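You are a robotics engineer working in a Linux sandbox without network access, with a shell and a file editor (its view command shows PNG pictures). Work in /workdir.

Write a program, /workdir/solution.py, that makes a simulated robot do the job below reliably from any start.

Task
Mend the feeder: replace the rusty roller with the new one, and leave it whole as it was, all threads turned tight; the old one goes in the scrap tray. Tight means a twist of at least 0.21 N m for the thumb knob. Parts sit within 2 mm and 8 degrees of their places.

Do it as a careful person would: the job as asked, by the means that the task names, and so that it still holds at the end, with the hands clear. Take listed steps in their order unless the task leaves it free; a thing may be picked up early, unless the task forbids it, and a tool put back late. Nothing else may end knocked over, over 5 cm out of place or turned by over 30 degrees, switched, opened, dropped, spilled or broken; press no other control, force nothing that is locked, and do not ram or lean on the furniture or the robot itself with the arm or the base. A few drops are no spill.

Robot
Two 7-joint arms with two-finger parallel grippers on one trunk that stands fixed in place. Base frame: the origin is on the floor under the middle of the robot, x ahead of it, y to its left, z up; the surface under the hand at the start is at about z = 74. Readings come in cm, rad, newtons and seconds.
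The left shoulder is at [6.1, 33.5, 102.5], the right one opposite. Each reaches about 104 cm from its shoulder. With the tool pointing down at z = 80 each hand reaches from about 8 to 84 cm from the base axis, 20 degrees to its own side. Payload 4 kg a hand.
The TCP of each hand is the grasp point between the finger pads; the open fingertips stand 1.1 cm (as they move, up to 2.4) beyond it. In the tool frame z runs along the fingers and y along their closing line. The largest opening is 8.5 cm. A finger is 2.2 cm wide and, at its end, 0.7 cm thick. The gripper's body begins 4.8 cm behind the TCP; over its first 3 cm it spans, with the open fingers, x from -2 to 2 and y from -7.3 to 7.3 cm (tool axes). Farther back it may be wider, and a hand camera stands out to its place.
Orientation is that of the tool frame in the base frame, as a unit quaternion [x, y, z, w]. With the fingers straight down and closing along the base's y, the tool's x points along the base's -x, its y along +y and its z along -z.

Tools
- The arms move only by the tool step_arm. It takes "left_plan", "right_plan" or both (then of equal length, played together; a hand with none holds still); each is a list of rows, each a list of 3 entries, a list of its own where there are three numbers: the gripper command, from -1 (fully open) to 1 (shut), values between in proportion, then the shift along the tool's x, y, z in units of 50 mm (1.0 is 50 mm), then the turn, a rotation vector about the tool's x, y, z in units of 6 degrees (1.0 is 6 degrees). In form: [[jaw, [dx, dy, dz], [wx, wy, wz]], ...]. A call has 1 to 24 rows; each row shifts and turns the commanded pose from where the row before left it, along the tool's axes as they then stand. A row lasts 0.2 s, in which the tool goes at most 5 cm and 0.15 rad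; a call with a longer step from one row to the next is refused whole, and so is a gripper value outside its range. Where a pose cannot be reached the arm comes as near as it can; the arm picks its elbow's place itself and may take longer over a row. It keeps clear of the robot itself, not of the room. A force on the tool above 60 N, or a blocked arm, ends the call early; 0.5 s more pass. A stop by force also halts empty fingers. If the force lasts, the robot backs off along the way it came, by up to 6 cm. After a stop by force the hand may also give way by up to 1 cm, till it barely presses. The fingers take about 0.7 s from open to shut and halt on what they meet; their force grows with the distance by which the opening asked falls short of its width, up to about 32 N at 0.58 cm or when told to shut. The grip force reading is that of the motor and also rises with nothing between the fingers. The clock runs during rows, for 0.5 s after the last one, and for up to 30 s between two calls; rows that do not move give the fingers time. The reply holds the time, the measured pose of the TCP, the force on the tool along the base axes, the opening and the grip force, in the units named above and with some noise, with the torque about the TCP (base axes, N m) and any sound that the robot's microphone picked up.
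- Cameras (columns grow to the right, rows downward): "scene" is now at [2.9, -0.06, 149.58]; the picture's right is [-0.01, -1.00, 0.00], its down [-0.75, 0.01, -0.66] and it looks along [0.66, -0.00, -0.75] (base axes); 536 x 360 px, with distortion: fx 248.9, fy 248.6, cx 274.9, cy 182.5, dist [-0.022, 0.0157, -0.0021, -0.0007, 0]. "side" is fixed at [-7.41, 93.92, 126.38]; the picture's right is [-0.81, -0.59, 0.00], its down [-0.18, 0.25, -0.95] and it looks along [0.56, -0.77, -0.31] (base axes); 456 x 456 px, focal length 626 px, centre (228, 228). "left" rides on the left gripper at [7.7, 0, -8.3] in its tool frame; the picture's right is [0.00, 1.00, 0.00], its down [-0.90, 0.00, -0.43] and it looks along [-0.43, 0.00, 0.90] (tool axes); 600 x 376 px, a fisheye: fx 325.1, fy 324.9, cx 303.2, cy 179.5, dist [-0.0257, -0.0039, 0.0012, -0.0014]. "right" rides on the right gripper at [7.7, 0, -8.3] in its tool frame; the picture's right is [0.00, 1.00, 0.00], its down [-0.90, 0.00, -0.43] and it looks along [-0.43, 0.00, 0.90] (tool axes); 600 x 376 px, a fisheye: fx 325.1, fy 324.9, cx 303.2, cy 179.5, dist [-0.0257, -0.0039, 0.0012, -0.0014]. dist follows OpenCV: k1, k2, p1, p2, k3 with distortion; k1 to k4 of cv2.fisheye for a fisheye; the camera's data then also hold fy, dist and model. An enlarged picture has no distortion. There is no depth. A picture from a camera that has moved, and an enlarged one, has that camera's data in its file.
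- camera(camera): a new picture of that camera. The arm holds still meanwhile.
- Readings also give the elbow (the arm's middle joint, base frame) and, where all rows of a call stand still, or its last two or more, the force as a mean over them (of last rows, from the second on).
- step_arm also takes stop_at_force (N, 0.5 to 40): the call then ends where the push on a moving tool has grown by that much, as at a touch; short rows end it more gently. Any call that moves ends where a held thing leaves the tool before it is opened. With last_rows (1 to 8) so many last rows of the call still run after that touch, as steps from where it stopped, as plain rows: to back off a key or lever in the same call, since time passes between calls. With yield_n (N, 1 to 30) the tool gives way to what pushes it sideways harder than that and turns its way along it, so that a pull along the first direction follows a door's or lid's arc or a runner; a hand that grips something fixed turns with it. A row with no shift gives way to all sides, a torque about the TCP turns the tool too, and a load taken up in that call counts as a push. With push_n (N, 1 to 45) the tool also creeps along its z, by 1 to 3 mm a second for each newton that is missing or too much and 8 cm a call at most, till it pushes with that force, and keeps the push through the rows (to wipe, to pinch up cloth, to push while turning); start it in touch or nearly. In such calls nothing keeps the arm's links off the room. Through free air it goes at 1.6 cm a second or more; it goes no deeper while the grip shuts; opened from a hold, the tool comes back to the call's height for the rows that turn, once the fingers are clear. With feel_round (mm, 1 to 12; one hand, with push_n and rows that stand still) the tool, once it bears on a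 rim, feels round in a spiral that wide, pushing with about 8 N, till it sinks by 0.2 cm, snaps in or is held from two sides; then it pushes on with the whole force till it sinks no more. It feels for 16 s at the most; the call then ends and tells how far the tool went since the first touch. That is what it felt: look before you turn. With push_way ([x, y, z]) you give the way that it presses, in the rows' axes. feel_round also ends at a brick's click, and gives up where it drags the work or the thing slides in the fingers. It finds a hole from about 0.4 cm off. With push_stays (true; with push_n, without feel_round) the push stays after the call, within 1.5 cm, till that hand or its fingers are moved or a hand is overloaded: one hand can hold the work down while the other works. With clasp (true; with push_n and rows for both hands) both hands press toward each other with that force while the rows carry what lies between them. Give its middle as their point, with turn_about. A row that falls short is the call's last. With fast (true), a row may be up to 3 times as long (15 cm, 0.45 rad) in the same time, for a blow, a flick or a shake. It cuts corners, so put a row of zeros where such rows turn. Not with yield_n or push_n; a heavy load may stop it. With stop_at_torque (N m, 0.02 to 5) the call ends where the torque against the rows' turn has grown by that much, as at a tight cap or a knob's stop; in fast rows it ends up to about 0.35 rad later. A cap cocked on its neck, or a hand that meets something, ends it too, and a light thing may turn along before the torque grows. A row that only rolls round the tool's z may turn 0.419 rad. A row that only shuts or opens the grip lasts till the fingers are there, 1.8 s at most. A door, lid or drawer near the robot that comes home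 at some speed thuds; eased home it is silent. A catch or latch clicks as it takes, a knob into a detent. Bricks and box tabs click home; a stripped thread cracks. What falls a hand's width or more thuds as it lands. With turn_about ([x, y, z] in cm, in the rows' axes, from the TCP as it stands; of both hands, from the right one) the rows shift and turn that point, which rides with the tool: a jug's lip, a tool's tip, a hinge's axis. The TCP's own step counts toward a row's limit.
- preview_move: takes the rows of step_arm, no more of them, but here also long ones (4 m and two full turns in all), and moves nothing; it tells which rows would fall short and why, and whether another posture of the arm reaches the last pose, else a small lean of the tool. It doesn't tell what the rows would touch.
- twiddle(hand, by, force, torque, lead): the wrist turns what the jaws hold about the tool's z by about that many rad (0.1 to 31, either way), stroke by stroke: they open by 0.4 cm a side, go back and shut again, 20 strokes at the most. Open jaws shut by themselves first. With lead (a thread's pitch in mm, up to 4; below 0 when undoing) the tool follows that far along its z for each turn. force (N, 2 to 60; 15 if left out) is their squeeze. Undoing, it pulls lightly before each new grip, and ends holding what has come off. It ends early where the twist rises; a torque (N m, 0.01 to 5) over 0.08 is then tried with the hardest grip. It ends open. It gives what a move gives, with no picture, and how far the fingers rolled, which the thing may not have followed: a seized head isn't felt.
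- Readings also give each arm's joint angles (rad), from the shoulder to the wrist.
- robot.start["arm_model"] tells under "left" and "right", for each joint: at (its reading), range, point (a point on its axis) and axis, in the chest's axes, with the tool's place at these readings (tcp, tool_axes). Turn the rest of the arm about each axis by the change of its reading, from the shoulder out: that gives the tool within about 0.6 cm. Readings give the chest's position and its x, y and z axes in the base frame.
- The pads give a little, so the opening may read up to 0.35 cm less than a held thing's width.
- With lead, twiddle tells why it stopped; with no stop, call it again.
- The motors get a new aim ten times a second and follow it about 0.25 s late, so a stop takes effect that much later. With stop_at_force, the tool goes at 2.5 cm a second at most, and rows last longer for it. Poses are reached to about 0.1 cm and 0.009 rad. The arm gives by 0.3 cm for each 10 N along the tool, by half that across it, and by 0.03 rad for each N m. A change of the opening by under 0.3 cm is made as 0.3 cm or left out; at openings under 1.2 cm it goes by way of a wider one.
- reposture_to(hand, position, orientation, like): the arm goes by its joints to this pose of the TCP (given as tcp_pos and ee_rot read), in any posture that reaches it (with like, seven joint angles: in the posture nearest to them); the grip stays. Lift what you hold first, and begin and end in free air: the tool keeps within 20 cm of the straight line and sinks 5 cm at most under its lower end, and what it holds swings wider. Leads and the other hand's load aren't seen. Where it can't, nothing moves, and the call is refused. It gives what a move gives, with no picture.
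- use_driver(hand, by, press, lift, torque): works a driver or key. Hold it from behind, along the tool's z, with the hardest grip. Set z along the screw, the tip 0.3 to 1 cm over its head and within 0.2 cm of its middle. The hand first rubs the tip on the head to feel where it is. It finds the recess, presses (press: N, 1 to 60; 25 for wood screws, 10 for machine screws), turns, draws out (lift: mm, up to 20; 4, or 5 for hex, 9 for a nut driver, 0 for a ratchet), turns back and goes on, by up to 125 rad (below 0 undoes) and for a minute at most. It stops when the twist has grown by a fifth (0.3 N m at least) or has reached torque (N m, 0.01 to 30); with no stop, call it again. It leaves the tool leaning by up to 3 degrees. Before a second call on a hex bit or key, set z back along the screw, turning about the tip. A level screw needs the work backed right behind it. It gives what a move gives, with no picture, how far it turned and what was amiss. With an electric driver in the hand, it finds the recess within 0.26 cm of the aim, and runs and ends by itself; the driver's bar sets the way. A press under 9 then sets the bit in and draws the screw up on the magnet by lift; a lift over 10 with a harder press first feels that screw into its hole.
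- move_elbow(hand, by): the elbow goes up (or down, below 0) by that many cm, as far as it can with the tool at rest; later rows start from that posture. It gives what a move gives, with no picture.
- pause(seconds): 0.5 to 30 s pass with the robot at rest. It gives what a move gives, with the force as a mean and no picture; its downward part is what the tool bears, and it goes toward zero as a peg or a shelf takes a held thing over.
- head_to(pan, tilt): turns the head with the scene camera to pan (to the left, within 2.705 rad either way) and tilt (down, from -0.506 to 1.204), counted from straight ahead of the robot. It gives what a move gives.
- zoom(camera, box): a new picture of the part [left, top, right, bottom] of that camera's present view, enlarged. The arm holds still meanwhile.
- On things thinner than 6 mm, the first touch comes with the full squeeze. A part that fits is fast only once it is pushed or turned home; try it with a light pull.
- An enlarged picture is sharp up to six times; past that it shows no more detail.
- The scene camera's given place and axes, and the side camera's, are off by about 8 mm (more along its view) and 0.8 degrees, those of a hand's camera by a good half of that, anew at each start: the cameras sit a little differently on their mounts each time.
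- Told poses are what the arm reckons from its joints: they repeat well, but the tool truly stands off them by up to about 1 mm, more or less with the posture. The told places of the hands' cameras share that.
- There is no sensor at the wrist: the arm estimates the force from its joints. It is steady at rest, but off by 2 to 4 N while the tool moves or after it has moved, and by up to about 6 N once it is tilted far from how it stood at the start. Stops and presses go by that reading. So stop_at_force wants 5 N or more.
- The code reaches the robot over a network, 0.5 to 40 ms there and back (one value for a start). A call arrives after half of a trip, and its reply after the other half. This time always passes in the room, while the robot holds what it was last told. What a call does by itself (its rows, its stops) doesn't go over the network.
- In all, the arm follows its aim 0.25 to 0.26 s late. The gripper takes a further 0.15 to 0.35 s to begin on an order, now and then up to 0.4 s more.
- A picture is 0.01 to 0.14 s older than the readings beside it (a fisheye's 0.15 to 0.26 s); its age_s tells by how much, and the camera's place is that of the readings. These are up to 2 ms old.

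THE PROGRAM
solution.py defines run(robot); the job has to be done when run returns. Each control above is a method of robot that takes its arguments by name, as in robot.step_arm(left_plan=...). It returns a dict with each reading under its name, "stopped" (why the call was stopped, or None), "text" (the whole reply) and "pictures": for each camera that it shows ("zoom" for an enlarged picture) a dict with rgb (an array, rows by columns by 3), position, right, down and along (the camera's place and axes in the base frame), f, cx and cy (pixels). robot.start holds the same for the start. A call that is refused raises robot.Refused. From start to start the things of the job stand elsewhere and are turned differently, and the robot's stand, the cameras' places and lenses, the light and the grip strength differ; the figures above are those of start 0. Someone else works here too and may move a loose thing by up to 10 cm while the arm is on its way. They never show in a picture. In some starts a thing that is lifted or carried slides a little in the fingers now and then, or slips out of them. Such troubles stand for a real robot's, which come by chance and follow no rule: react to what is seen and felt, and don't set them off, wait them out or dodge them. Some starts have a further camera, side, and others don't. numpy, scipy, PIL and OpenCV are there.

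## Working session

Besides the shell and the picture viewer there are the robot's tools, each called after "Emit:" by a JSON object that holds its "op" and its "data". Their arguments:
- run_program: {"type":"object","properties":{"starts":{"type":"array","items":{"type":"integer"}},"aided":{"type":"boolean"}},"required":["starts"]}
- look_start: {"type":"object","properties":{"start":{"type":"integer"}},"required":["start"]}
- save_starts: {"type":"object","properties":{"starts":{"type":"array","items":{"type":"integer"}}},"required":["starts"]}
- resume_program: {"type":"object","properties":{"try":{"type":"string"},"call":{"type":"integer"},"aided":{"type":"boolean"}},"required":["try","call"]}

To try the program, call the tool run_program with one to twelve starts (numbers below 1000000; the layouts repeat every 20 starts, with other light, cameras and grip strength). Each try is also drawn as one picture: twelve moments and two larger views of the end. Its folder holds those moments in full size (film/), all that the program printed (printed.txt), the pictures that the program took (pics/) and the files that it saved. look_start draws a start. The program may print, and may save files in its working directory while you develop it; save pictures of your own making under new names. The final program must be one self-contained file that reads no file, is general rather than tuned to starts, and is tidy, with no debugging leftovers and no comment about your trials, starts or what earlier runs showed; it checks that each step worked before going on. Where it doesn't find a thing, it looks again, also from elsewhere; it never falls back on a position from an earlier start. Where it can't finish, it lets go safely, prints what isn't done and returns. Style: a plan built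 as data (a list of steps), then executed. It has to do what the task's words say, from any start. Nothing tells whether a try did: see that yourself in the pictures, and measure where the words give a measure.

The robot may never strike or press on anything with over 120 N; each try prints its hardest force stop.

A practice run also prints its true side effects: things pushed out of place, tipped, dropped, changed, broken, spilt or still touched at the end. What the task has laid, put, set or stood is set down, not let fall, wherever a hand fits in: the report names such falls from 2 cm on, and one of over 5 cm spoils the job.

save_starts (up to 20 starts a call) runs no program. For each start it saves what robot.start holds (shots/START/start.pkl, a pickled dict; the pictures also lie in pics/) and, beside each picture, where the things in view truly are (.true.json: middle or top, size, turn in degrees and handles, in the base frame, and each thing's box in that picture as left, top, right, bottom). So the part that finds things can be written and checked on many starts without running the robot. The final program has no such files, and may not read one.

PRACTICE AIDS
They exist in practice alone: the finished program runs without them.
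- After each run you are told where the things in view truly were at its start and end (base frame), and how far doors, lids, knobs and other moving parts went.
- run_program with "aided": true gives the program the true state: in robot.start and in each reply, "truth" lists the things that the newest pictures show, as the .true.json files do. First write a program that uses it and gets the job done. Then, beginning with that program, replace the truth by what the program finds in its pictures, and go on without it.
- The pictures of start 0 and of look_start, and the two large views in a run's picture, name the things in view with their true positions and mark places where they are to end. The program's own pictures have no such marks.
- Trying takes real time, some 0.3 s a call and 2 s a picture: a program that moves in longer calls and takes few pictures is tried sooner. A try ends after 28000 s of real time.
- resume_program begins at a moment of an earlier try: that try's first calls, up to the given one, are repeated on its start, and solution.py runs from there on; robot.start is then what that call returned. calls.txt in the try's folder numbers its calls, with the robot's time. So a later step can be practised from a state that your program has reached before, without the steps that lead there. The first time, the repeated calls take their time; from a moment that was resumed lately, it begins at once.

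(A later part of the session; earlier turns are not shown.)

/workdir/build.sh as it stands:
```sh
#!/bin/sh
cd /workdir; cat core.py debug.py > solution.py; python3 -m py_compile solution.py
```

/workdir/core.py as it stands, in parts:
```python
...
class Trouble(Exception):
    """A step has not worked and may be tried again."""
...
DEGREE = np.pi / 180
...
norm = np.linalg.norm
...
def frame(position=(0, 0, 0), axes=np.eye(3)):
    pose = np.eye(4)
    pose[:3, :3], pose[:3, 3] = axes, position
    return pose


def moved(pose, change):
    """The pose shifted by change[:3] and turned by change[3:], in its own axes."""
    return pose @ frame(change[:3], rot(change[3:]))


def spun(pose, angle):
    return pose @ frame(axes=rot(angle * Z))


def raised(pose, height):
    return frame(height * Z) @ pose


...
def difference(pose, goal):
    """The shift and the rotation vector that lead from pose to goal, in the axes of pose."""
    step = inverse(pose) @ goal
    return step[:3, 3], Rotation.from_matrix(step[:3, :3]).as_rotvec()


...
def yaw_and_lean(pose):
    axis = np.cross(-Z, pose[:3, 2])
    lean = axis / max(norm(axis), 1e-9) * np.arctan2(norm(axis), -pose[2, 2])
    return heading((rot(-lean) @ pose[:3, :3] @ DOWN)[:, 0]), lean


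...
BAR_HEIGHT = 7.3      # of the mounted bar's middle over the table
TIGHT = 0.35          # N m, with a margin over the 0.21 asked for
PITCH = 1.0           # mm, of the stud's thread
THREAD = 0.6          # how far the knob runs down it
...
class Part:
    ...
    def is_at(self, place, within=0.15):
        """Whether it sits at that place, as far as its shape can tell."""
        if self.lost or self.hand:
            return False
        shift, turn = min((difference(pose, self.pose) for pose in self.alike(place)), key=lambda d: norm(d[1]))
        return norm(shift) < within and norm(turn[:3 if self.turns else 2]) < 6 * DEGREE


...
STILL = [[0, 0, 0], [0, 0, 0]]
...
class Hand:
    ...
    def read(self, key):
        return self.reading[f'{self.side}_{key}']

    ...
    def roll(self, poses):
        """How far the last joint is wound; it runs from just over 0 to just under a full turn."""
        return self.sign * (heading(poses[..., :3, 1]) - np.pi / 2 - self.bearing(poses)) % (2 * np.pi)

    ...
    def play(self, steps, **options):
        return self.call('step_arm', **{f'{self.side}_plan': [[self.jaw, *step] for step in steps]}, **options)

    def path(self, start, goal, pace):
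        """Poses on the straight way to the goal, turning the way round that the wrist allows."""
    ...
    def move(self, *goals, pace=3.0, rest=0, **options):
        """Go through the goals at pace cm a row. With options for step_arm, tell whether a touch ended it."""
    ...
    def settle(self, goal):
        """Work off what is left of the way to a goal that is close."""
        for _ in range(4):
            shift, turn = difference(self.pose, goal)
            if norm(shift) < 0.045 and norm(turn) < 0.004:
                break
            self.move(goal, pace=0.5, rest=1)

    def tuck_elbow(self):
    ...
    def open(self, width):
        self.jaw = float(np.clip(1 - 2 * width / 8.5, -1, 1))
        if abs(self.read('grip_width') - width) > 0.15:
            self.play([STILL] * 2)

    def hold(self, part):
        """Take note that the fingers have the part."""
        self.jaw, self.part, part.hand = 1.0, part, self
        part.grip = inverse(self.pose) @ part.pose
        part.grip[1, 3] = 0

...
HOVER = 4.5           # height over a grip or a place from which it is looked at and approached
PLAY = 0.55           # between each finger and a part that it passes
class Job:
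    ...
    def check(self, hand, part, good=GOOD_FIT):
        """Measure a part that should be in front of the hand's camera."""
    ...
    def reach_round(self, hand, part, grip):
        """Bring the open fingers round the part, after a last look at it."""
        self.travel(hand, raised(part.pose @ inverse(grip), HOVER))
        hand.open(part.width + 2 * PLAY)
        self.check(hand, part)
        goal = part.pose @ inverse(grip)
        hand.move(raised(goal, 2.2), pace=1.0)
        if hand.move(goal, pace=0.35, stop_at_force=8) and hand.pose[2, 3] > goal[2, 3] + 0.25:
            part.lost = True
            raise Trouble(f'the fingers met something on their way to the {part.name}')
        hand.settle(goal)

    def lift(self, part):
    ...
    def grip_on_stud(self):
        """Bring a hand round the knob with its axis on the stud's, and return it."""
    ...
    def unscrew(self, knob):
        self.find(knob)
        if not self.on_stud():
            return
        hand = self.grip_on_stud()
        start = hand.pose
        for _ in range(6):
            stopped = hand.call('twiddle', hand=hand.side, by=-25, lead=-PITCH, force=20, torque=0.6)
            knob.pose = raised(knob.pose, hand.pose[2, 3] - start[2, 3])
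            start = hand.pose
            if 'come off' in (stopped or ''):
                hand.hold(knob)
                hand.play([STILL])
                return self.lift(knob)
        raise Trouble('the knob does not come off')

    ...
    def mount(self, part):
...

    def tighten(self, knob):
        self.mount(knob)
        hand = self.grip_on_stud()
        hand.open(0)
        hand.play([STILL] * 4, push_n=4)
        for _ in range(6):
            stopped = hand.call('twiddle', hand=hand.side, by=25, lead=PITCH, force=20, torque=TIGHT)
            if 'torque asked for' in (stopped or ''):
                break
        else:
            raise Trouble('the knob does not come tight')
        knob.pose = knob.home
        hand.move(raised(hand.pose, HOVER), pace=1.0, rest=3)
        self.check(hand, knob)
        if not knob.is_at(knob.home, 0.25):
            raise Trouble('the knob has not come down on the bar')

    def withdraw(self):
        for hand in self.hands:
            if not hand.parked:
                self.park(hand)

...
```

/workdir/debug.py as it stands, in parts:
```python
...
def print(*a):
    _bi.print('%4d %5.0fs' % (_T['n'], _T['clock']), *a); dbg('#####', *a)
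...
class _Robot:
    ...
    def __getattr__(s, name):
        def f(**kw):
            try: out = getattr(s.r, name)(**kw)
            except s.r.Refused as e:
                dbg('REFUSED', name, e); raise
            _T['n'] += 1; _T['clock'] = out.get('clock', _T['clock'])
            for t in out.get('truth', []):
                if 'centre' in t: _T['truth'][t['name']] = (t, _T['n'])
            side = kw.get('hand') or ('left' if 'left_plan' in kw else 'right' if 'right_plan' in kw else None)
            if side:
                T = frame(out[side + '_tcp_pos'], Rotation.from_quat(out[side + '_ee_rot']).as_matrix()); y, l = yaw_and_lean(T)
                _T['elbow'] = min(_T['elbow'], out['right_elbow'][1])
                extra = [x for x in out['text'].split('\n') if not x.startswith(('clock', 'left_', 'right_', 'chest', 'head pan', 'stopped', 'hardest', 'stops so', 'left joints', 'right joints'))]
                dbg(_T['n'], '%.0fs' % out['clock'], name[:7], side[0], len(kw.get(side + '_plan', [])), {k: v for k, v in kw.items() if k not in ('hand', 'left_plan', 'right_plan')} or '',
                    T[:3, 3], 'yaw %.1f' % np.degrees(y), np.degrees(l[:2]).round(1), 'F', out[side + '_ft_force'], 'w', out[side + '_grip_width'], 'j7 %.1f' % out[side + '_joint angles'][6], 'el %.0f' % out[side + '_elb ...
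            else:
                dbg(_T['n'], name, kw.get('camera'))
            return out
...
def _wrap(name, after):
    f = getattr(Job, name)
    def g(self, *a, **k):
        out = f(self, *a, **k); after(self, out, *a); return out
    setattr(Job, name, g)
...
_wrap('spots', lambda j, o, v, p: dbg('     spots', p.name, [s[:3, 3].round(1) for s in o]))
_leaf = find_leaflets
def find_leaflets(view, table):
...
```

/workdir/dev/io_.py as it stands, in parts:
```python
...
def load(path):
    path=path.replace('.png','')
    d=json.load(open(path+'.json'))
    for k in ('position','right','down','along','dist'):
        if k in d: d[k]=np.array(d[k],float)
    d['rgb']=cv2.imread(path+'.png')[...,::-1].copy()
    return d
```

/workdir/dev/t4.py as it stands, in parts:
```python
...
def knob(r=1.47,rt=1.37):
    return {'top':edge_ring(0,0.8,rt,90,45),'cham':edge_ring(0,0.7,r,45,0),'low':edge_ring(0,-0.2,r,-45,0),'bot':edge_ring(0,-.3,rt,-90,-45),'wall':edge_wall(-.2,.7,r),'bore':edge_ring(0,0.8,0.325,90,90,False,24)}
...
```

```bash
cd /workdir && cut -c1-260 runs/014_start4/printed.txt
```

```text
start ([-82.0], 0.8)
trial 0 0.2 0.35
  rows 0.03 0 2 {} tq [0.14, -0.29, -0.28] F [-2.1, -0.6, 1.5] w 4.12 g 0.1 yaw 173.3 j7 -0.531  real 0.7 []
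  rows 0.03 -3.6549932681053767 4 {} tq [-0.17, -0.28, -0.07] F [-0.9, 0.9, 0.3] w 4.12 g 0.0 yaw -99.1 j7 0.264  real 0.9 []
  rows 1 0 2 {} tq [0.03, -0.07, -0.24] F [-1.5, 0.1, 0.7] w 2.91 g 37.0 yaw -99.1 j7 0.264  real 1.5 []
  rows 1 -2 6 {} tq [-0.4, -0.05, -0.14] F [0.9, 1.0, 0.6] w 2.91 g 36.4 yaw -26.8 j7 1.421  real 2.4 []
  rows 0.03 0 2 {} tq [-0.07, 0.0, -0.07] F [0.2, 0.6, -0.8] w 4.12 g 0.1 yaw -27.2 j7 1.407  real 0.9 []
  loosened ([-11.0], 0.7)
  twiddle the twist at the wrist rose to the torque asked for [0.07, -0.11, 0.0] j7 1.492 real 13.4 ([-69.0], 0.7)
  rows 0.03 0 3 {} tq [0.07, -0.11, 0.0] F [-0.9, -0.2, 0.2] w 4.12 g 0.1 yaw -24.2 j7 1.492  real 0.5 []
  rows 1 0 3 {} tq [0.16, 0.01, -0.06] F [-1.1, -1.3, 2.1] w 2.88 g 36.6 yaw -24.2 j7 1.492  real 1.5 []
  gripped ([-69.0], 0.7)
  rows 1 0.3 24 {'stop_at_torque': 0.35} tq [0.0, -0.65, 0.08] F [-2.9, 1.2, 0.4] w 2.91 g 37.1 yaw -40.9 j7 1.22 stopped in row 10 (right hand): the torque grew by the amount asked; the commanded pose is now the measured one real 5.8 []
  rows 1 0 4 {} tq [-0.49, -0.19, 0.02] F [-2.0, 1.3, 0.5] w 2.91 g 37.1 yaw -40.6 j7 1.222  real 1.7 []
  held ([-84.0], 0.6)
  rows 0.03 0 4 {} tq [-0.21, -0.38, 0.05] F [-2.4, 1.0, 0.5] w 4.12 g 0.1 yaw -40.6 j7 1.222  real 1.3 []
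  released ([-84.0], 0.6)
trial 1 0.2 0.35
  rows 0.03 0 2 {} tq [-0.21, -0.38, 0.05] F [-2.4, 1.0, 0.5] w 4.12 g 0.1 yaw -40.6 j7 1.222  real 0.5 []
  rows 0.03 2.1199438419840457 1 {} tq [0.22, -0.06, -0.03] F [-0.4, -0.6, 1.0] w 4.12 g 0.0 yaw -53.2 j7 1.023  real 0.4 []
  rows 1 0 2 {} tq [0.08, 0.25, -0.14] F [0.8, -1.1, 2.7] w 3.0 g 36.5 yaw -53.2 j7 1.023  real 1.3 []
  rows 1 -2 7 {} tq [-0.39, -0.16, 0.04] F [-5.0, 0.2, 0.3] w 2.88 g 36.0 yaw 31.1 j7 2.382  real 2.7 []
  rows 0.03 0 2 {} tq [-0.33, -0.31, 0.04] F [-2.0, 1.5, 1.2] w 4.12 g 0.1 yaw 30.7 j7 2.377  real 1.1 []
  loosened ([-14.0], 0.7)
  twiddle the twist at the wrist rose to the torque asked for [-0.07, -0.07, -0.15] j7 2.492 real 14.5 ([-70.0], 0.7)
  rows 0.03 0 3 {} tq [-0.09, -0.06, -0.15] F [-1.3, -0.2, 1.8] w 4.12 g 0.1 yaw 35.9 j7 2.492  real 0.6 []
  rows 1 0 3 {} tq [-0.28, -0.06, -0.16] F [-0.8, 0.4, 1.9] w 2.88 g 36.6 yaw 35.9 j7 2.492  real 1.9 []
  gripped ([-70.0], 0.8)
  rows 1 0.3 24 {'stop_at_torque': 0.35} tq [0.03, -0.23, -0.4] F [-2.1, 0.3, 1.9] w 2.88 g 36.8 yaw 32.0 j7 2.431 stopped in row 3 (right hand): the torque grew by the amount asked; the commanded pose is now the measured one real 2.1 []
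  rows 1 0 4 {} tq [-0.22, -0.38, -0.26] F [-2.1, 0.4, 1.9] w 2.88 g 36.9 yaw 32.4 j7 2.435  real 1.9 []
  held ([-73.0], 0.9)
  rows 0.03 0 4 {} tq [-0.15, -0.35, -0.14] F [-2.2, 0.5, 2.0] w 4.12 g 0.2 yaw 32.4 j7 2.435  real 1.3 []
  released ([-73.0], 0.7)
trial 2 0.25 0.4
  rows 0.03 0 2 {} tq [-0.13, -0.37, -0.13] F [-2.3, 0.4, 1.9] w 4.12 g 0.1 yaw 32.4 j7 2.435  real 0.5 []
  rows 0.03 3.425810150053047 4 {} tq [0.03, -0.11, 0.0] F [-0.8, -0.1, 1.4] w 4.12 g 0.1 yaw -50.2 j7 1.644  real 0.9 []
  rows 1 0 2 {} tq [0.1, 0.03, -0.18] F [-2.1, -1.6, 4.3] w 2.97 g 36.7 yaw -50.2 j7 1.642  real 1.4 []
  rows 1 -2 8 {} tq [-0.19, -0.22, -0.18] F [-0.9, -1.2, 2.2] w 2.97 g 37.4 yaw 46.1 j7 2.99  real 2.7 []
  rows 0.03 0 2 {} tq [-0.24, -0.07, -0.06] F [-0.1, 1.3, -1.2] w 4.17 g 0.1 yaw 46.2 j7 2.998  real 1.0 []
  loosened ([23.0], 0.8)
  twiddle the twist at the wrist rose to the torque asked for [0.12, -0.2, -0.21] j7 1.576 real 16.3 ([-68.0], 1.2)
  rows 0.03 0 3 {} tq [0.11, -0.2, -0.21] F [-1.3, -0.2, 0.5] w 4.12 g 0.1 yaw -50.7 j7 1.576  real 0.8 []
  rows 1 0 3 {} tq [-0.14, 0.07, -0.3] F [-0.6, 0.2, 0.5] w 2.91 g 36.4 yaw -50.8 j7 1.574  real 2.1 []
  gripped ([-68.0], 0.7)
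  rows 1 0.3 24 {'stop_at_torque': 0.4} tq [-0.19, 0.05, -0.52] F [0.1, 2.3, 1.6] w 2.91 g 36.4 yaw -59.7 j7 1.443 stopped in row 7 (right hand): the torque grew by the amount asked; the commanded pose is now the measured one real 3.9 []
  rows 1 0 4 {} tq [-0.32, 0.09, -0.39] F [-0.6, 1.6, 2.3] w 2.91 g 36.5 yaw -59.6 j7 1.447  real 2.0 []
  held ([-76.0], 0.7)
  rows 0.03 0 4 {} tq [-0.13, -0.22, -0.29] F [-1.1, 1.5, 1.7] w 4.12 g 0.1 yaw -59.6 j7 1.447  real 1.4 []
  released ([-76.0], 0.6)
trial 3 0.25 0.4
  rows 0.03 0 2 {} tq [-0.12, -0.22, -0.28] F [-1.2, 1.4, 1.7] w 4.12 g 0.0 yaw -59.6 j7 1.447  real 0.4 []
  rows 0.03 2.1342677868623166 2 {} tq [0.07, -0.08, -0.1] F [-1.4, 0.1, 1.4] w 4.12 g 0.0 yaw -85.2 j7 1.077  real 0.5 []
  rows 1 0 2 {} tq [0.17, -0.5, -0.2] F [-2.8, 0.1, 1.2] w 2.97 g 36.8 yaw -85.4 j7 1.08  real 1.2 []
  rows 1 -2 9 {} tq [-0.34, -0.19, -0.16] F [-0.4, 0.2, 1.1] w 2.97 g 36.5 yaw 23.1 j7 2.634  real 3.1 []
  rows 0.03 0 2 {} tq [-0.17, -0.06, -0.07] F [-0.1, 1.3, 1.4] w 4.17 g 0.1 yaw 23.1 j7 2.642  real 1.4 []
  loosened ([33.0], 0.7)
  twiddle the twist at the wrist rose to the torque asked for [-0.22, -0.34, -0.15] j7 1.864 real 17.1 ([-75.0], 0.9)
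  rows 0.03 0 3 {} tq [-0.24, -0.34, -0.15] F [-2.1, 0.8, 1.2] w 4.12 g 0.1 yaw -29.2 j7 1.864  real 0.8 []
  rows 1 0 3 {} tq [0.04, -0.5, -0.12] F [-2.5, 0.5, 1.5] w 2.91 g 37.1 yaw -29.2 j7 1.864  real 2.4 []
  gripped ([-75.0], 0.9)
  rows 1 0.3 24 {'stop_at_torque': 0.4} tq [0.11, -0.02, -0.25] F [-1.6, -1.0, 3.4] w 2.88 g 37.2 yaw -33.6 j7 1.799 stopped in row 4 (right hand): the torque grew by the amount asked; the commanded pose is now the measured one real 2.7 []
  rows 1 0 4 {} tq [0.34, -0.2, -0.13] F [-1.9, -1.0, 3.0] w 2.88 g 36.8 yaw -33.5 j7 1.799  real 2.2 []
  held ([-79.0], 0.8)
  rows 0.03 0 4 {} tq [0.11, -0.09, -0.07] F [-1.1, -0.5, 1.8] w 4.12 g 0.0 yaw -33.5 j7 1.799  real 1.7 []
  released ([-79.0], 1.2)
trial 4 0.3 0.4
  rows 0.03 0 2 {} tq [0.09, -0.08, -0.07] F [-1.1, -0.4, 1.8] w 4.12 g 0.1 yaw -33.5 j7 1.799  real 0.6 []
  rows 0.03 3.8149439859127305 2 {} tq [-0.04, -0.17, -0.18] F [-0.3, 1.4, 2.2] w 4.12 g 0.0 yaw -79.4 j7 1.393  real 0.7 []
  rows 1 0 2 {} tq [-0.08, 0.31, -0.06] F [0.9, 0.8, 3.7] w 3.0 g 37.2 yaw -79.0 j7 1.398  real 1.8 []
  rows 1 -2 10 {} tq [-0.48, -0.67, -0.15] F [-2.9, 1.7, 5.2] w 3.0 g 36.8 yaw 41.2 j7 3.016  real 3.5 []
  rows 0.03 0 2 {} tq [-0.1, -0.44, -0.22] F [-2.9, 0.9, 1.9] w 4.2 g 0.1 yaw 41.0 j7 3.019  real 1.1 []
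  loosened ([41.0], 0.7)
  twiddle the twist at the wrist rose to the torque asked for [-0.06, 0.02, -0.04] j7 2.122 real 14.9 ([-74.0], 0.7)
  rows 0.03 0 3 {} tq [-0.05, 0.02, -0.05] F [0.1, 0.6, 0.0] w 4.17 g 0.1 yaw -18.6 j7 2.122  real 0.7 []
  rows 1 0 3 {} tq [-0.29, 0.05, 0.13] F [0.8, 1.8, 0.1] w 3.0 g 36.7 yaw -18.6 j7 2.121  real 2.0 []
  gripped ([-74.0], 0.7)
  rows 1 0.3 24 {'stop_at_torque': 0.4} tq [-0.13, -0.15, 0.1] F [0.1, 1.8, 0.5] w 2.91 g 36.5 yaw -29.5 j7 1.962 stopped in row 7 (right hand): the torque grew by the amount asked; the commanded pose is now the measured one real 3.7 []
  rows 1 0 4 {} tq [-0.36, 0.1, -0.17] F [-0.6, 1.0, 1.5] w 2.91 g 37.0 yaw -29.5 j7 1.962  real 2.0 []
  held ([-76.0], 0.7)
  rows 0.03 0 4 {} tq [-0.09, -0.04, 0.03] F [-0.4, 0.8, 0.6] w 4.12 g 0.0 yaw -29.5 j7 1.962  real 1.5 []
  released ([-76.0], 0.7)
trial 5 0.3 0.45
  rows 0.03 0 2 {} tq [-0.1, -0.05, 0.04] F [-0.4, 0.8, 0.7] w 4.12 g 0.0 yaw -29.5 j7 1.962  real 0.6 []
  rows 0.03 3.062141105088066 3 {} tq [0.08, -0.11, -0.08] F [-1.1, -1.5, 0.8] w 4.12 g 0.2 yaw -84.7 j7 1.494  real 0.8 []
  rows 1 0 2 {} tq [0.14, 0.13, -0.15] F [-0.6, -1.3, 1.9] w 2.97 g 36.9 yaw -84.7 j7 1.492  real 1.5 []
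  rows 1 -2 11 {} tq [-0.17, -0.46, -0.07] F [-1.4, 0.4, 1.9] w 2.97 g 36.9 yaw 47.9 j7 3.056  real 3.4 []
  rows 0.03 0 2 {} tq [-0.08, 0.1, -0.03] F [1.1, 0.4, 0.8] w 4.12 g 0.1 yaw 47.4 j7 3.061  real 1.0 []
  loosened ([57.0], 0.7)
  twiddle the twist at the wrist rose to the torque asked for [-0.09, -0.09, -0.01] j7 1.876 real 17.3 ([-77.0], 0.8)
  rows 0.03 0 3 {} tq [-0.09, -0.1, -0.01] F [-0.3, 1.1, 0.5] w 4.12 g 0.0 yaw -31.8 j7 1.876  real 0.6 []
  rows 1 0 3 {} tq [-0.26, -0.14, 0.1] F [0.4, 2.1, 0.5] w 2.88 g 36.7 yaw -31.8 j7 1.876  real 1.8 []
  gripped ([-77.0], 0.7)
  rows 1 0.3 24 {'stop_at_torque': 0.45} tq [-0.19, -0.08, -0.02] F [-0.8, 2.3, -0.6] w 2.88 g 37.0 yaw -38.0 j7 1.787 stopped in row 5 (right hand): the torque grew by the amount asked; the commanded pose is now the measured one real 3.4 []
  rows 1 0 4 {} tq [-0.22, -0.09, 0.03] F [-0.7, 2.2, -0.4] w 2.88 g 36.5 yaw -37.8 j7 1.791  real 2.1 []
  held ([-82.0], 0.7)
  rows 0.03 0 4 {} tq [-0.46, 0.2, -0.04] F [-0.1, 2.1, -0.4] w 4.12 g 0.0 yaw -37.8 j7 1.791  real 1.4 []
  released ([-82.0], 0.6)
```

```bash
cd /workdir && cat > exp/tight.py <<'EOF'

import time
def run(robot):
    def call(name, **k):
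        t = time.time(); r = getattr(robot, name)(**k); call.r = r; call.t = time.time() - t
        return r
    def yaw():
        r = call('camera', camera='right')
        return [t['yaw'] for t in r['truth'] if t['name'] == 'thumb knob'][0]
    def rows(jaw, roll, n, rest=0, **o):
        r = call('step_arm', right_plan=[[jaw, [0, 0, 0], [0, 0, roll]]] * n + [[jaw, [0, 0, 0], [0, 0, 0]]] * rest, **o)
        extra = [x for x in r['text'].split('\n') if not x.startswith(('clock', 'left_', 'right_', 'chest', 'head pan', 'stopped', 'hardest', 'stops so', 'left joints', 'right joints'))]
        if extra or r['stopped']: print('   !!', extra, r['stopped'])
        return r
    def hyaw():
        r = call.r
        T = frame(r['right_tcp_pos'], Rotation.from_quat(r['right_ee_rot']).as_matrix())
        return np.degrees(yaw_and_lean(T)[0])
    OPEN = 0.03
    def home(j):
        rows(OPEN, 0, 2)
        for _ in range(2):
            j7 = call.r['right_joint angles'][6]
            n = int(abs(j - j7) / 0.4) + 1
            rows(OPEN, -(j - j7) / n / (6 * DEGREE), n)
    for trial, width in enumerate([2.7, 2.55, 2.4, 0, 2.7, 2.55, 0]):
        jaw = 1 - 2 * width / 8.5
        home(0.0)
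        rows(1, 0, 2)
        rows(1, -2, 6)
        rows(OPEN, 0, 2)
        print('trial', trial, 'width', width, 'loosened', yaw())
        home(2.4)
        base = []
        for i in range(5):
            base.append(rows(OPEN, 0.5, 2, 2)['right_ft_torque'][2])
        print('   base', base, round(np.mean(base), 2))
        rows(jaw, 0, 3)
        out = []
        for i in range(14):
            r = rows(jaw, 0.5, 4, 2)
            out.append((round(hyaw()), yaw(), r['right_ft_torque'][2], r['right_grip_width'], r['right_gripper_force']))
        print('  ', out)
        rows(OPEN, 0, 3)
        print('   released', yaw(), call.r['right_ft_torque'][2])
EOF
cat core.py exp/tight.py > solution.py
```

```text
(no output)
```

Emit:
{"op": "resume_program", "data": {"try": "013_start4", "call": 187, "aided": true}}

```text
start 4: the program crashed; ended at 703 s after 46 calls; force stops 0; side effects: none; picture: runs/015_start4/film.png
truly, at the start (base frame, cm): new roller middle [58.6, -20.7, 74.7], turned 150.0 degrees; keeper bar middle [51.3, -6.0, 81.3], turned -90.0 degrees; thumb knob middle [51.3, -10.8, 82.5], turned -90.0 degrees; rusty roller middle [51.3, -6.0, 80.1], turned -90.0 degrees; scrap tray top [53.1, 20.0, 74.4], turned -90.0 degrees; scrap tray middle [53.1, 20.0, 75.4], turned -90.0 degrees; drilled pipe middle [48.6, 42.5, 77.4], turned -90.0 degrees; clamp strap middle [59.0, 35.0, 74.5], turned -90.0 degrees
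truly, at the end (base frame, cm): new roller middle [51.3, -6.0, 80.1], turned 89.0 degrees; keeper bar middle [51.3, -5.9, 81.3], turned -90.0 degrees; thumb knob middle [51.3, -10.8, 82.5], turned -77.0 degrees; rusty roller middle [53.2, 20.0, 75.1], turned -135.0 degrees; scrap tray top [53.1, 20.0, 74.4], turned -90.0 degrees; drilled pipe middle [48.6, 42.5, 77.4], turned -90.0 degrees; leaflet middle [78.9, -6.6, 87.3], turned -77.0 degrees; clamp strap middle [59.0, 35.0, 74.5], turned -90.0 degrees; clamp strap middle [59.0, 40.5, 74.5], turned -90.0 degrees; scrap tray middle [53.1, 20.0, 75.4], turned -90.0 degrees; vee block middle [59.1, 46.5, 75.7], turned -90.0 degrees; vee block middle [59.1, 52.5, 75.7], turned -90.0 degrees
trial 0 width 2.7 loosened -10.0
   base [-0.22, -0.19, -0.04, -0.27, -0.14] -0.17
   [(-9, -22.0, -0.11, 2.91, 17.3), (-21, -34.0, -0.17, 2.91, 17.4), (-33, -46.0, -0.06, 2.91, 16.9), (-45, -58.0, -0.04, 2.91, 17.2), (-56, -70.0, -0.08, 2.91, 16.9), (-68, -76.0, 0.07, 2.97, 19.2), (-81, -76.0, 0.03, 3.0, 19.1), (-93, -76.0, 0.27, 2.91, 17.3), (-105, -76.0, -0.06, 3.0, 19.1), (-117, -76.0, -0.06, 2.97, 17.9), (-128, -77.0, 0.09, 2.97, 18.4), (-140, -77.0, 0.0, 3.0, 18.9), (-153, -77.0, 0.2, 2.88, 17.4), (-165, -77.0, -0.02, 3.0, 18.9)]
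Traceback (most recent call last):
  File "solution.py", line 1238, in run
    print('   released', yaw(), call.r['right_ft_torque'][2])
                                ~~~~~~^^^^^^^^^^^^^^^^^^^
KeyError: 'right_ft_torque'
```

```bash
cd /workdir && cat runs/015_start4/printed.txt
```

```text
trial 0 width 2.7 loosened -10.0
   base [-0.22, -0.19, -0.04, -0.27, -0.14] -0.17
   [(-9, -22.0, -0.11, 2.91, 17.3), (-21, -34.0, -0.17, 2.91, 17.4), (-33, -46.0, -0.06, 2.91, 16.9), (-45, -58.0, -0.04, 2.91, 17.2), (-56, -70.0, -0.08, 2.91, 16.9), (-68, -76.0, 0.07, 2.97, 19.2), (-81, -76.0, 0.03, 3.0, 19.1), (-93, -76.0, 0.27, 2.91, 17.3), (-105, -76.0, -0.06, 3.0, 19.1), (-117, -76.0, -0.06, 2.97, 17.9), (-128, -77.0, 0.09, 2.97, 18.4), (-140, -77.0, 0.0, 3.0, 18.9), (-153, -77.0, 0.2, 2.88, 17.4), (-165, -77.0, -0.02, 3.0, 18.9)]
Traceback (most recent call last):
  File "solution.py", line 1238, in run
    print('   released', yaw(), call.r['right_ft_torque'][2])
                                ~~~~~~^^^^^^^^^^^^^^^^^^^
KeyError: 'right_ft_torque'
```

```bash
cd /workdir && sed -i "s/print('   released', yaw(), call.r\['right_ft_torque'\]\[2\])/print('   released', yaw())/; s/enumerate(\[2.7, 2.55, 2.4, 0, 2.7, 2.55, 0\])/enumerate([2.5, 2.35, 0, 2.5, 0, 0])/" exp/tight.py && cat core.py exp/tight.py > solution.py
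```

```text
(no output)
```

Emit:
{"op": "resume_program", "data": {"try": "013_start4", "call": 187, "aided": true}}

```text
start 4: the program ran to its end; ended at 935 s after 276 calls; force stops 0; side effects: none; picture: runs/016_start4/film.png
truly, at the start (base frame, cm): new roller middle [58.6, -20.7, 74.7], turned 150.0 degrees; keeper bar middle [51.3, -6.0, 81.3], turned -90.0 degrees; thumb knob middle [51.3, -10.8, 82.5], turned -90.0 degrees; rusty roller middle [51.3, -6.0, 80.1], turned -90.0 degrees; scrap tray top [53.1, 20.0, 74.4], turned -90.0 degrees; scrap tray middle [53.1, 20.0, 75.4], turned -90.0 degrees; drilled pipe middle [48.6, 42.5, 77.4], turned -90.0 degrees; clamp strap middle [59.0, 35.0, 74.5], turned -90.0 degrees
truly, at the end (base frame, cm): new roller middle [51.3, -6.0, 80.1], turned 89.0 degrees; keeper bar middle [51.3, -5.9, 81.3], turned -90.0 degrees; thumb knob middle [51.3, -10.8, 82.5], turned -99.0 degrees; rusty roller middle [53.2, 20.0, 75.1], turned -135.0 degrees; scrap tray top [53.1, 20.0, 74.4], turned -90.0 degrees; drilled pipe middle [48.6, 42.5, 77.4], turned -90.0 degrees; leaflet middle [78.9, -6.6, 87.3], turned -77.0 degrees; clamp strap middle [59.0, 35.0, 74.5], turned -90.0 degrees; clamp strap middle [59.0, 40.5, 74.5], turned -90.0 degrees; scrap tray middle [53.1, 20.0, 75.4], turned -90.0 degrees; vee block middle [59.1, 46.5, 75.7], turned -90.0 degrees; vee block middle [59.1, 52.5, 75.7], turned -90.0 degrees
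1.3), (-77, -80.0, -0.04, 3.0, 23.7), (-89, -80.0, -0.13, 2.97, 23.0), (-101, -80.0, 0.25, 2.97, 22.9), (-113, -81.0, -0.09, 3.0, 23.9), (-125, -81.0, 0.03, 2.91, 21.9), (-137, -81.0, 0.05, 3.0, 23.5), (-149, -82.0, 0.07, 2.97, 23.4), (-161, -82.0, 0.2, 2.91, 22.3)]
   released -82.0
trial 2 width 0 loosened -17.0
   base [-0.07, -0.08, -0.02, -0.14, -0.13] -0.09
   [(-4, -29.0, -0.19, 3.0, 36.3), (-16, -41.0, -0.15, 3.0, 36.5), (-28, -53.0, -0.11, 3.0, 37.0), (-40, -65.0, 0.02, 2.97, 36.7), (-52, -74.0, 0.11, 2.97, 37.0), (-64, -79.0, -0.01, 2.88, 36.9), (-76, -88.0, -0.01, 2.91, 36.6), (-88, -95.0, 0.21, 2.97, 36.6), (-100, -96.0, -0.11, 3.0, 37.1), (-112, -96.0, -0.21, 2.88, 36.4), (-124, -97.0, 0.02, 3.0, 36.9), (-136, -97.0, 0.13, 2.97, 36.4), (-147, -98.0, 0.53, 2.97, 37.3), (-160, -98.0, 0.31, 3.0, 36.1)]
   released -98.0
trial 3 width 2.5 loosened -48.0
   base [0.0, -0.03, -0.14, 0.0, -0.08] -0.05
   [(-4, -60.0, 0.01, 3.0, 21.0), (-16, -68.0, 0.05, 2.97, 20.1), (-27, -71.0, 0.07, 2.91, 19.1), (-39, -78.0, 0.05, 2.97, 20.8), (-52, -78.0, 0.03, 3.0, 21.7), (-63, -79.0, 0.07, 2.88, 19.2), (-75, -79.0, 0.09, 3.0, 21.9), (-87, -79.0, 0.01, 2.97, 19.7), (-99, -79.0, 0.13, 2.97, 20.0), (-111, -80.0, 0.06, 3.0, 21.7), (-124, -80.0, -0.03, 2.91, 19.3), (-135, -80.0, -0.02, 3.0, 21.3), (-148, -80.0, -0.09, 2.97, 20.6), (-159, -81.0, 0.14, 2.91, 19.6)]
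   released -81.0
trial 4 width 0 loosened -14.0
   base [-0.12, -0.13, -0.15, -0.1, 0.04] -0.09
   [(-4, -26.0, -0.21, 2.97, 36.8), (-16, -38.0, -0.17, 2.97, 36.7), (-28, -50.0, -0.08, 2.97, 36.5), (-40, -62.0, 0.04, 2.97, 37.0), (-52, -71.0, -0.21, 2.97, 36.9), (-63, -79.0, 0.03, 2.88, 36.9), (-75, -88.0, 0.4, 2.91, 37.4), (-87, -95.0, 0.35, 2.97, 37.1), (-99, -96.0, -0.01, 3.0, 36.5), (-111, -96.0, 0.27, 2.88, 36.9), (-123, -97.0, 0.23, 3.0, 37.0), (-136, -97.0, 0.01, 2.97, 36.3), (-147, -97.0, 0.36, 2.97, 37.0), (-159, -98.0, 0.22, 3.0, 36.6)]
   released -98.0
trial 5 width 0 loosened -49.0
   base [-0.09, -0.14, -0.14, -0.08, -0.14] -0.12
   [(-4, -61.0, -0.04, 3.0, 36.7), (-16, -73.0, 0.06, 3.0, 36.4), (-28, -76.0, -0.08, 2.91, 37.0), (-40, -84.0, 0.33, 2.91, 37.4), (-51, -93.0, 0.44, 2.91, 36.4), (-64, -95.0, 0.1, 3.0, 36.9), (-76, -96.0, -0.06, 2.97, 37.2), (-87, -96.0, 0.28, 2.97, 37.0), (-100, -97.0, -0.13, 3.0, 36.7), (-112, -97.0, 0.06, 2.88, 36.7), (-124, -98.0, 0.32, 3.0, 36.4), (-136, -98.0, 0.12, 2.97, 36.8), (-147, -99.0, 0.42, 2.91, 37.1), (-160, -99.0, 0.25, 3.0, 37.4)]
   released -99.0
```

```bash
cd /workdir && cat runs/016_start4/printed.txt
```

```text
trial 0 width 2.5 loosened -10.0
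   base [-0.22, -0.19, -0.04, -0.27, -0.14] -0.17
   [(-9, -22.0, 0.05, 2.91, 18.0), (-21, -34.0, -0.19, 2.91, 18.1), (-33, -46.0, 0.01, 2.91, 17.6), (-45, -58.0, 0.05, 2.91, 17.9), (-56, -70.0, -0.17, 2.91, 17.6), (-69, -76.0, -0.05, 2.97, 19.8), (-80, -77.0, -0.02, 3.0, 19.9), (-93, -77.0, 0.0, 2.91, 18.1), (-105, -77.0, -0.03, 3.0, 19.8), (-117, -77.0, -0.1, 2.97, 18.4), (-128, -78.0, 0.25, 2.97, 18.9), (-140, -78.0, 0.0, 3.0, 19.7), (-152, -78.0, -0.11, 2.88, 17.7), (-165, -78.0, 0.15, 3.0, 20.1)]
   released -78.0
trial 1 width 2.35 loosened -7.0
   base [-0.1, -0.1, -0.06, -0.04, -0.17] -0.09
   [(-5, -19.0, -0.05, 2.91, 21.5), (-17, -31.0, -0.28, 2.91, 21.0), (-29, -43.0, -0.2, 2.91, 21.5), (-41, -55.0, -0.1, 2.91, 21.5), (-53, -67.0, -0.1, 2.91, 21.7), (-65, -77.0, -0.09, 2.91, 21.3), (-77, -80.0, -0.04, 3.0, 23.7), (-89, -80.0, -0.13, 2.97, 23.0), (-101, -80.0, 0.25, 2.97, 22.9), (-113, -81.0, -0.09, 3.0, 23.9), (-125, -81.0, 0.03, 2.91, 21.9), (-137, -81.0, 0.05, 3.0, 23.5), (-149, -82.0, 0.07, 2.97, 23.4), (-161, -82.0, 0.2, 2.91, 22.3)]
   released -82.0
trial 2 width 0 loosened -17.0
   base [-0.07, -0.08, -0.02, -0.14, -0.13] -0.09
   [(-4, -29.0, -0.19, 3.0, 36.3), (-16, -41.0, -0.15, 3.0, 36.5), (-28, -53.0, -0.11, 3.0, 37.0), (-40, -65.0, 0.02, 2.97, 36.7), (-52, -74.0, 0.11, 2.97, 37.0), (-64, -79.0, -0.01, 2.88, 36.9), (-76, -88.0, -0.01, 2.91, 36.6), (-88, -95.0, 0.21, 2.97, 36.6), (-100, -96.0, -0.11, 3.0, 37.1), (-112, -96.0, -0.21, 2.88, 36.4), (-124, -97.0, 0.02, 3.0, 36.9), (-136, -97.0, 0.13, 2.97, 36.4), (-147, -98.0, 0.53, 2.97, 37.3), (-160, -98.0, 0.31, 3.0, 36.1)]
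   released -98.0
trial 3 width 2.5 loosened -48.0
   base [0.0, -0.03, -0.14, 0.0, -0.08] -0.05
   [(-4, -60.0, 0.01, 3.0, 21.0), (-16, -68.0, 0.05, 2.97, 20.1), (-27, -71.0, 0.07, 2.91, 19.1), (-39, -78.0, 0.05, 2.97, 20.8), (-52, -78.0, 0.03, 3.0, 21.7), (-63, -79.0, 0.07, 2.88, 19.2), (-75, -79.0, 0.09, 3.0, 21.9), (-87, -79.0, 0.01, 2.97, 19.7), (-99, -79.0, 0.13, 2.97, 20.0), (-111, -80.0, 0.06, 3.0, 21.7), (-124, -80.0, -0.03, 2.91, 19.3), (-135, -80.0, -0.02, 3.0, 21.3), (-148, -80.0, -0.09, 2.97, 20.6), (-159, -81.0, 0.14, 2.91, 19.6)]
   released -81.0
trial 4 width 0 loosened -14.0
   base [-0.12, -0.13, -0.15, -0.1, 0.04] -0.09
   [(-4, -26.0, -0.21, 2.97, 36.8), (-16, -38.0, -0.17, 2.97, 36.7), (-28, -50.0, -0.08, 2.97, 36.5), (-40, -62.0, 0.04, 2.97, 37.0), (-52, -71.0, -0.21, 2.97, 36.9), (-63, -79.0, 0.03, 2.88, 36.9), (-75, -88.0, 0.4, 2.91, 37.4), (-87, -95.0, 0.35, 2.97, 37.1), (-99, -96.0, -0.01, 3.0, 36.5), (-111, -96.0, 0.27, 2.88, 36.9), (-123, -97.0, 0.23, 3.0, 37.0), (-136, -97.0, 0.01, 2.97, 36.3), (-147, -97.0, 0.36, 2.97, 37.0), (-159, -98.0, 0.22, 3.0, 36.6)]
   released -98.0
trial 5 width 0 loosened -49.0
   base [-0.09, -0.14, -0.14, -0.08, -0.14] -0.12
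   [(-4, -61.0, -0.04, 3.0, 36.7), (-16, -73.0, 0.06, 3.0, 36.4), (-28, -76.0, -0.08, 2.91, 37.0), (-40, -84.0, 0.33, 2.91, 37.4), (-51, -93.0, 0.44, 2.91, 36.4), (-64, -95.0, 0.1, 3.0, 36.9), (-76, -96.0, -0.06, 2.97, 37.2), (-87, -96.0, 0.28, 2.97, 37.0), (-100, -97.0, -0.13, 3.0, 36.7), (-112, -97.0, 0.06, 2.88, 36.7), (-124, -98.0, 0.32, 3.0, 36.4), (-136, -98.0, 0.12, 2.97, 36.8), (-147, -99.0, 0.42, 2.91, 37.1), (-160, -99.0, 0.25, 3.0, 37.4)]
   released -99.0
```

```bash
cd /workdir && python3 - <<'EOF'
s = open('core.py').read()
def rep(a, b):
    global s
    assert s.count(a) == 1, (s.count(a), a)
    s = s.replace(a, b)
rep("TIGHT = 0.35          # N m, with a margin over the 0.21 asked for\n", "TIGHT = 0.21          # N m\n")
rep('''        for _ in range(4):
            shift, turn = difference(self.pose, goal)
            if norm(shift) < 0.045 and norm(turn) < 0.004:
                break
            self.move(goal, pace=0.5, rest=1)
''', '''        for share in (0.7, 0.5, 0.4, 0.3):
            shift, turn = difference(self.pose, goal)
            if norm(shift[:2]) < 0.055 and norm(turn) < 0.012:
                break
            self.move(moved(self.pose, share * np.r_[shift, turn]), pace=0.5, rest=1)
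''')
rep('''    def hold(self, part):
''', '''    def twiddle(self, way, torque):
        """Screw what is between the fingers on (way 1) or off (way -1) for a while, and tell why that ended."""
        stopped = self.call('twiddle', hand=self.side, by=25 * way, lead=PITCH * way, force=20, torque=torque)
        self.jaw = 1 - self.read('grip_width') / 4.25
        return stopped or ''

    def twists(self, count, turn):
        """Roll on clockwise in count steps, and read the twist against that after each."""
        readings = []
        for _ in range(count):
            self.play([[[0, 0, 0], [0, 0, turn / (24 * DEGREE)]]] * 4 + [STILL] * 2)
            readings.append(self.read('ft_torque')[2])
        return np.array(readings)

    def hold(self, part):
''')
rep('''            raise Trouble(f'the fingers met something on their way to the {part.name}')
        hand.settle(goal)
''', '''            raise Trouble(f'the fingers met something on their way to the {part.name}')
''')
rep('''            stopped = hand.call('twiddle', hand=hand.side, by=-25, lead=-PITCH, force=20, torque=0.6)
''', '''            stopped = hand.twiddle(-1, 0.6)
''')
rep("if 'come off' in (stopped or ''):", "if 'come off' in stopped:")
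a = s.index("    def tighten(self, knob):"); b = s.index("    def withdraw(self):")
s = s[:a] + '''    def finger_tight(self, hand):
        """Turn the knob on with the hardest grip, till the fingers slip, and return the twist that it took."""
        tool = hand.pose
        hand.open(self.knob.width + 2 * PLAY)
        hand.move(spun(tool, hand.sign * (hand.roll(tool) - 1.2)))
        idle = hand.twists(6, 6 * DEGREE).mean()
        hand.open(0)
        twist = np.sort(hand.twists(12, 11 * DEGREE))[-4:].mean() - idle
        hand.open(self.knob.width + 2 * PLAY)
        return twist

    def tighten(self, knob):
        self.mount(knob)
        hand = self.grip_on_stud()
        hand.open(0)
        hand.play([STILL] * 4, push_n=4)
        for _ in range(7):
            if hand.twiddle(1, 0.3) and self.finger_tight(hand) > TIGHT:
                break
        else:
            raise Trouble('the knob does not come tight')
        knob.pose = knob.home
        hand.move(raised(hand.pose, HOVER), pace=1.0, rest=3)
        self.check(hand, knob)
        if not knob.is_at(knob.home, 0.3):
            raise Trouble('the knob has not come down on the bar')

''' + s[b:]
open('core.py', 'w').write(s)
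d = open('debug.py').read()
d = d.replace("_leaf = find_leaflets", "_wrap('finger_tight', lambda j, o, h: print('twist %.2f' % o))\n_leaf = find_leaflets")
d = d.replace("'w', out[side + '_grip_width'],", "'w', out[side + '_grip_width'], 'g', out[side + '_gripper_force'], 'tq', out[side + '_ft_torque'][2],")
open('debug.py', 'w').write(d)
EOF
./build.sh; python3 - <<'EOF'
import sys; sys.path.insert(0,'/workdir')
import numpy as np, pickle, core
from core import *
st = pickle.load(open('/workdir/shots/0/start.pkl','rb'))
class R: start = st
for side in ('right','left'):
    h = Hand(R, side); t = h.pose
    print(side, h.roll(t), h.roll(spun(t, h.sign*(h.roll(t)-1.2))))
EOF
```

```text
right 0.21803523348872642 1.1999972338324654
left 0.44750205399664267 1.1999981355025877
```

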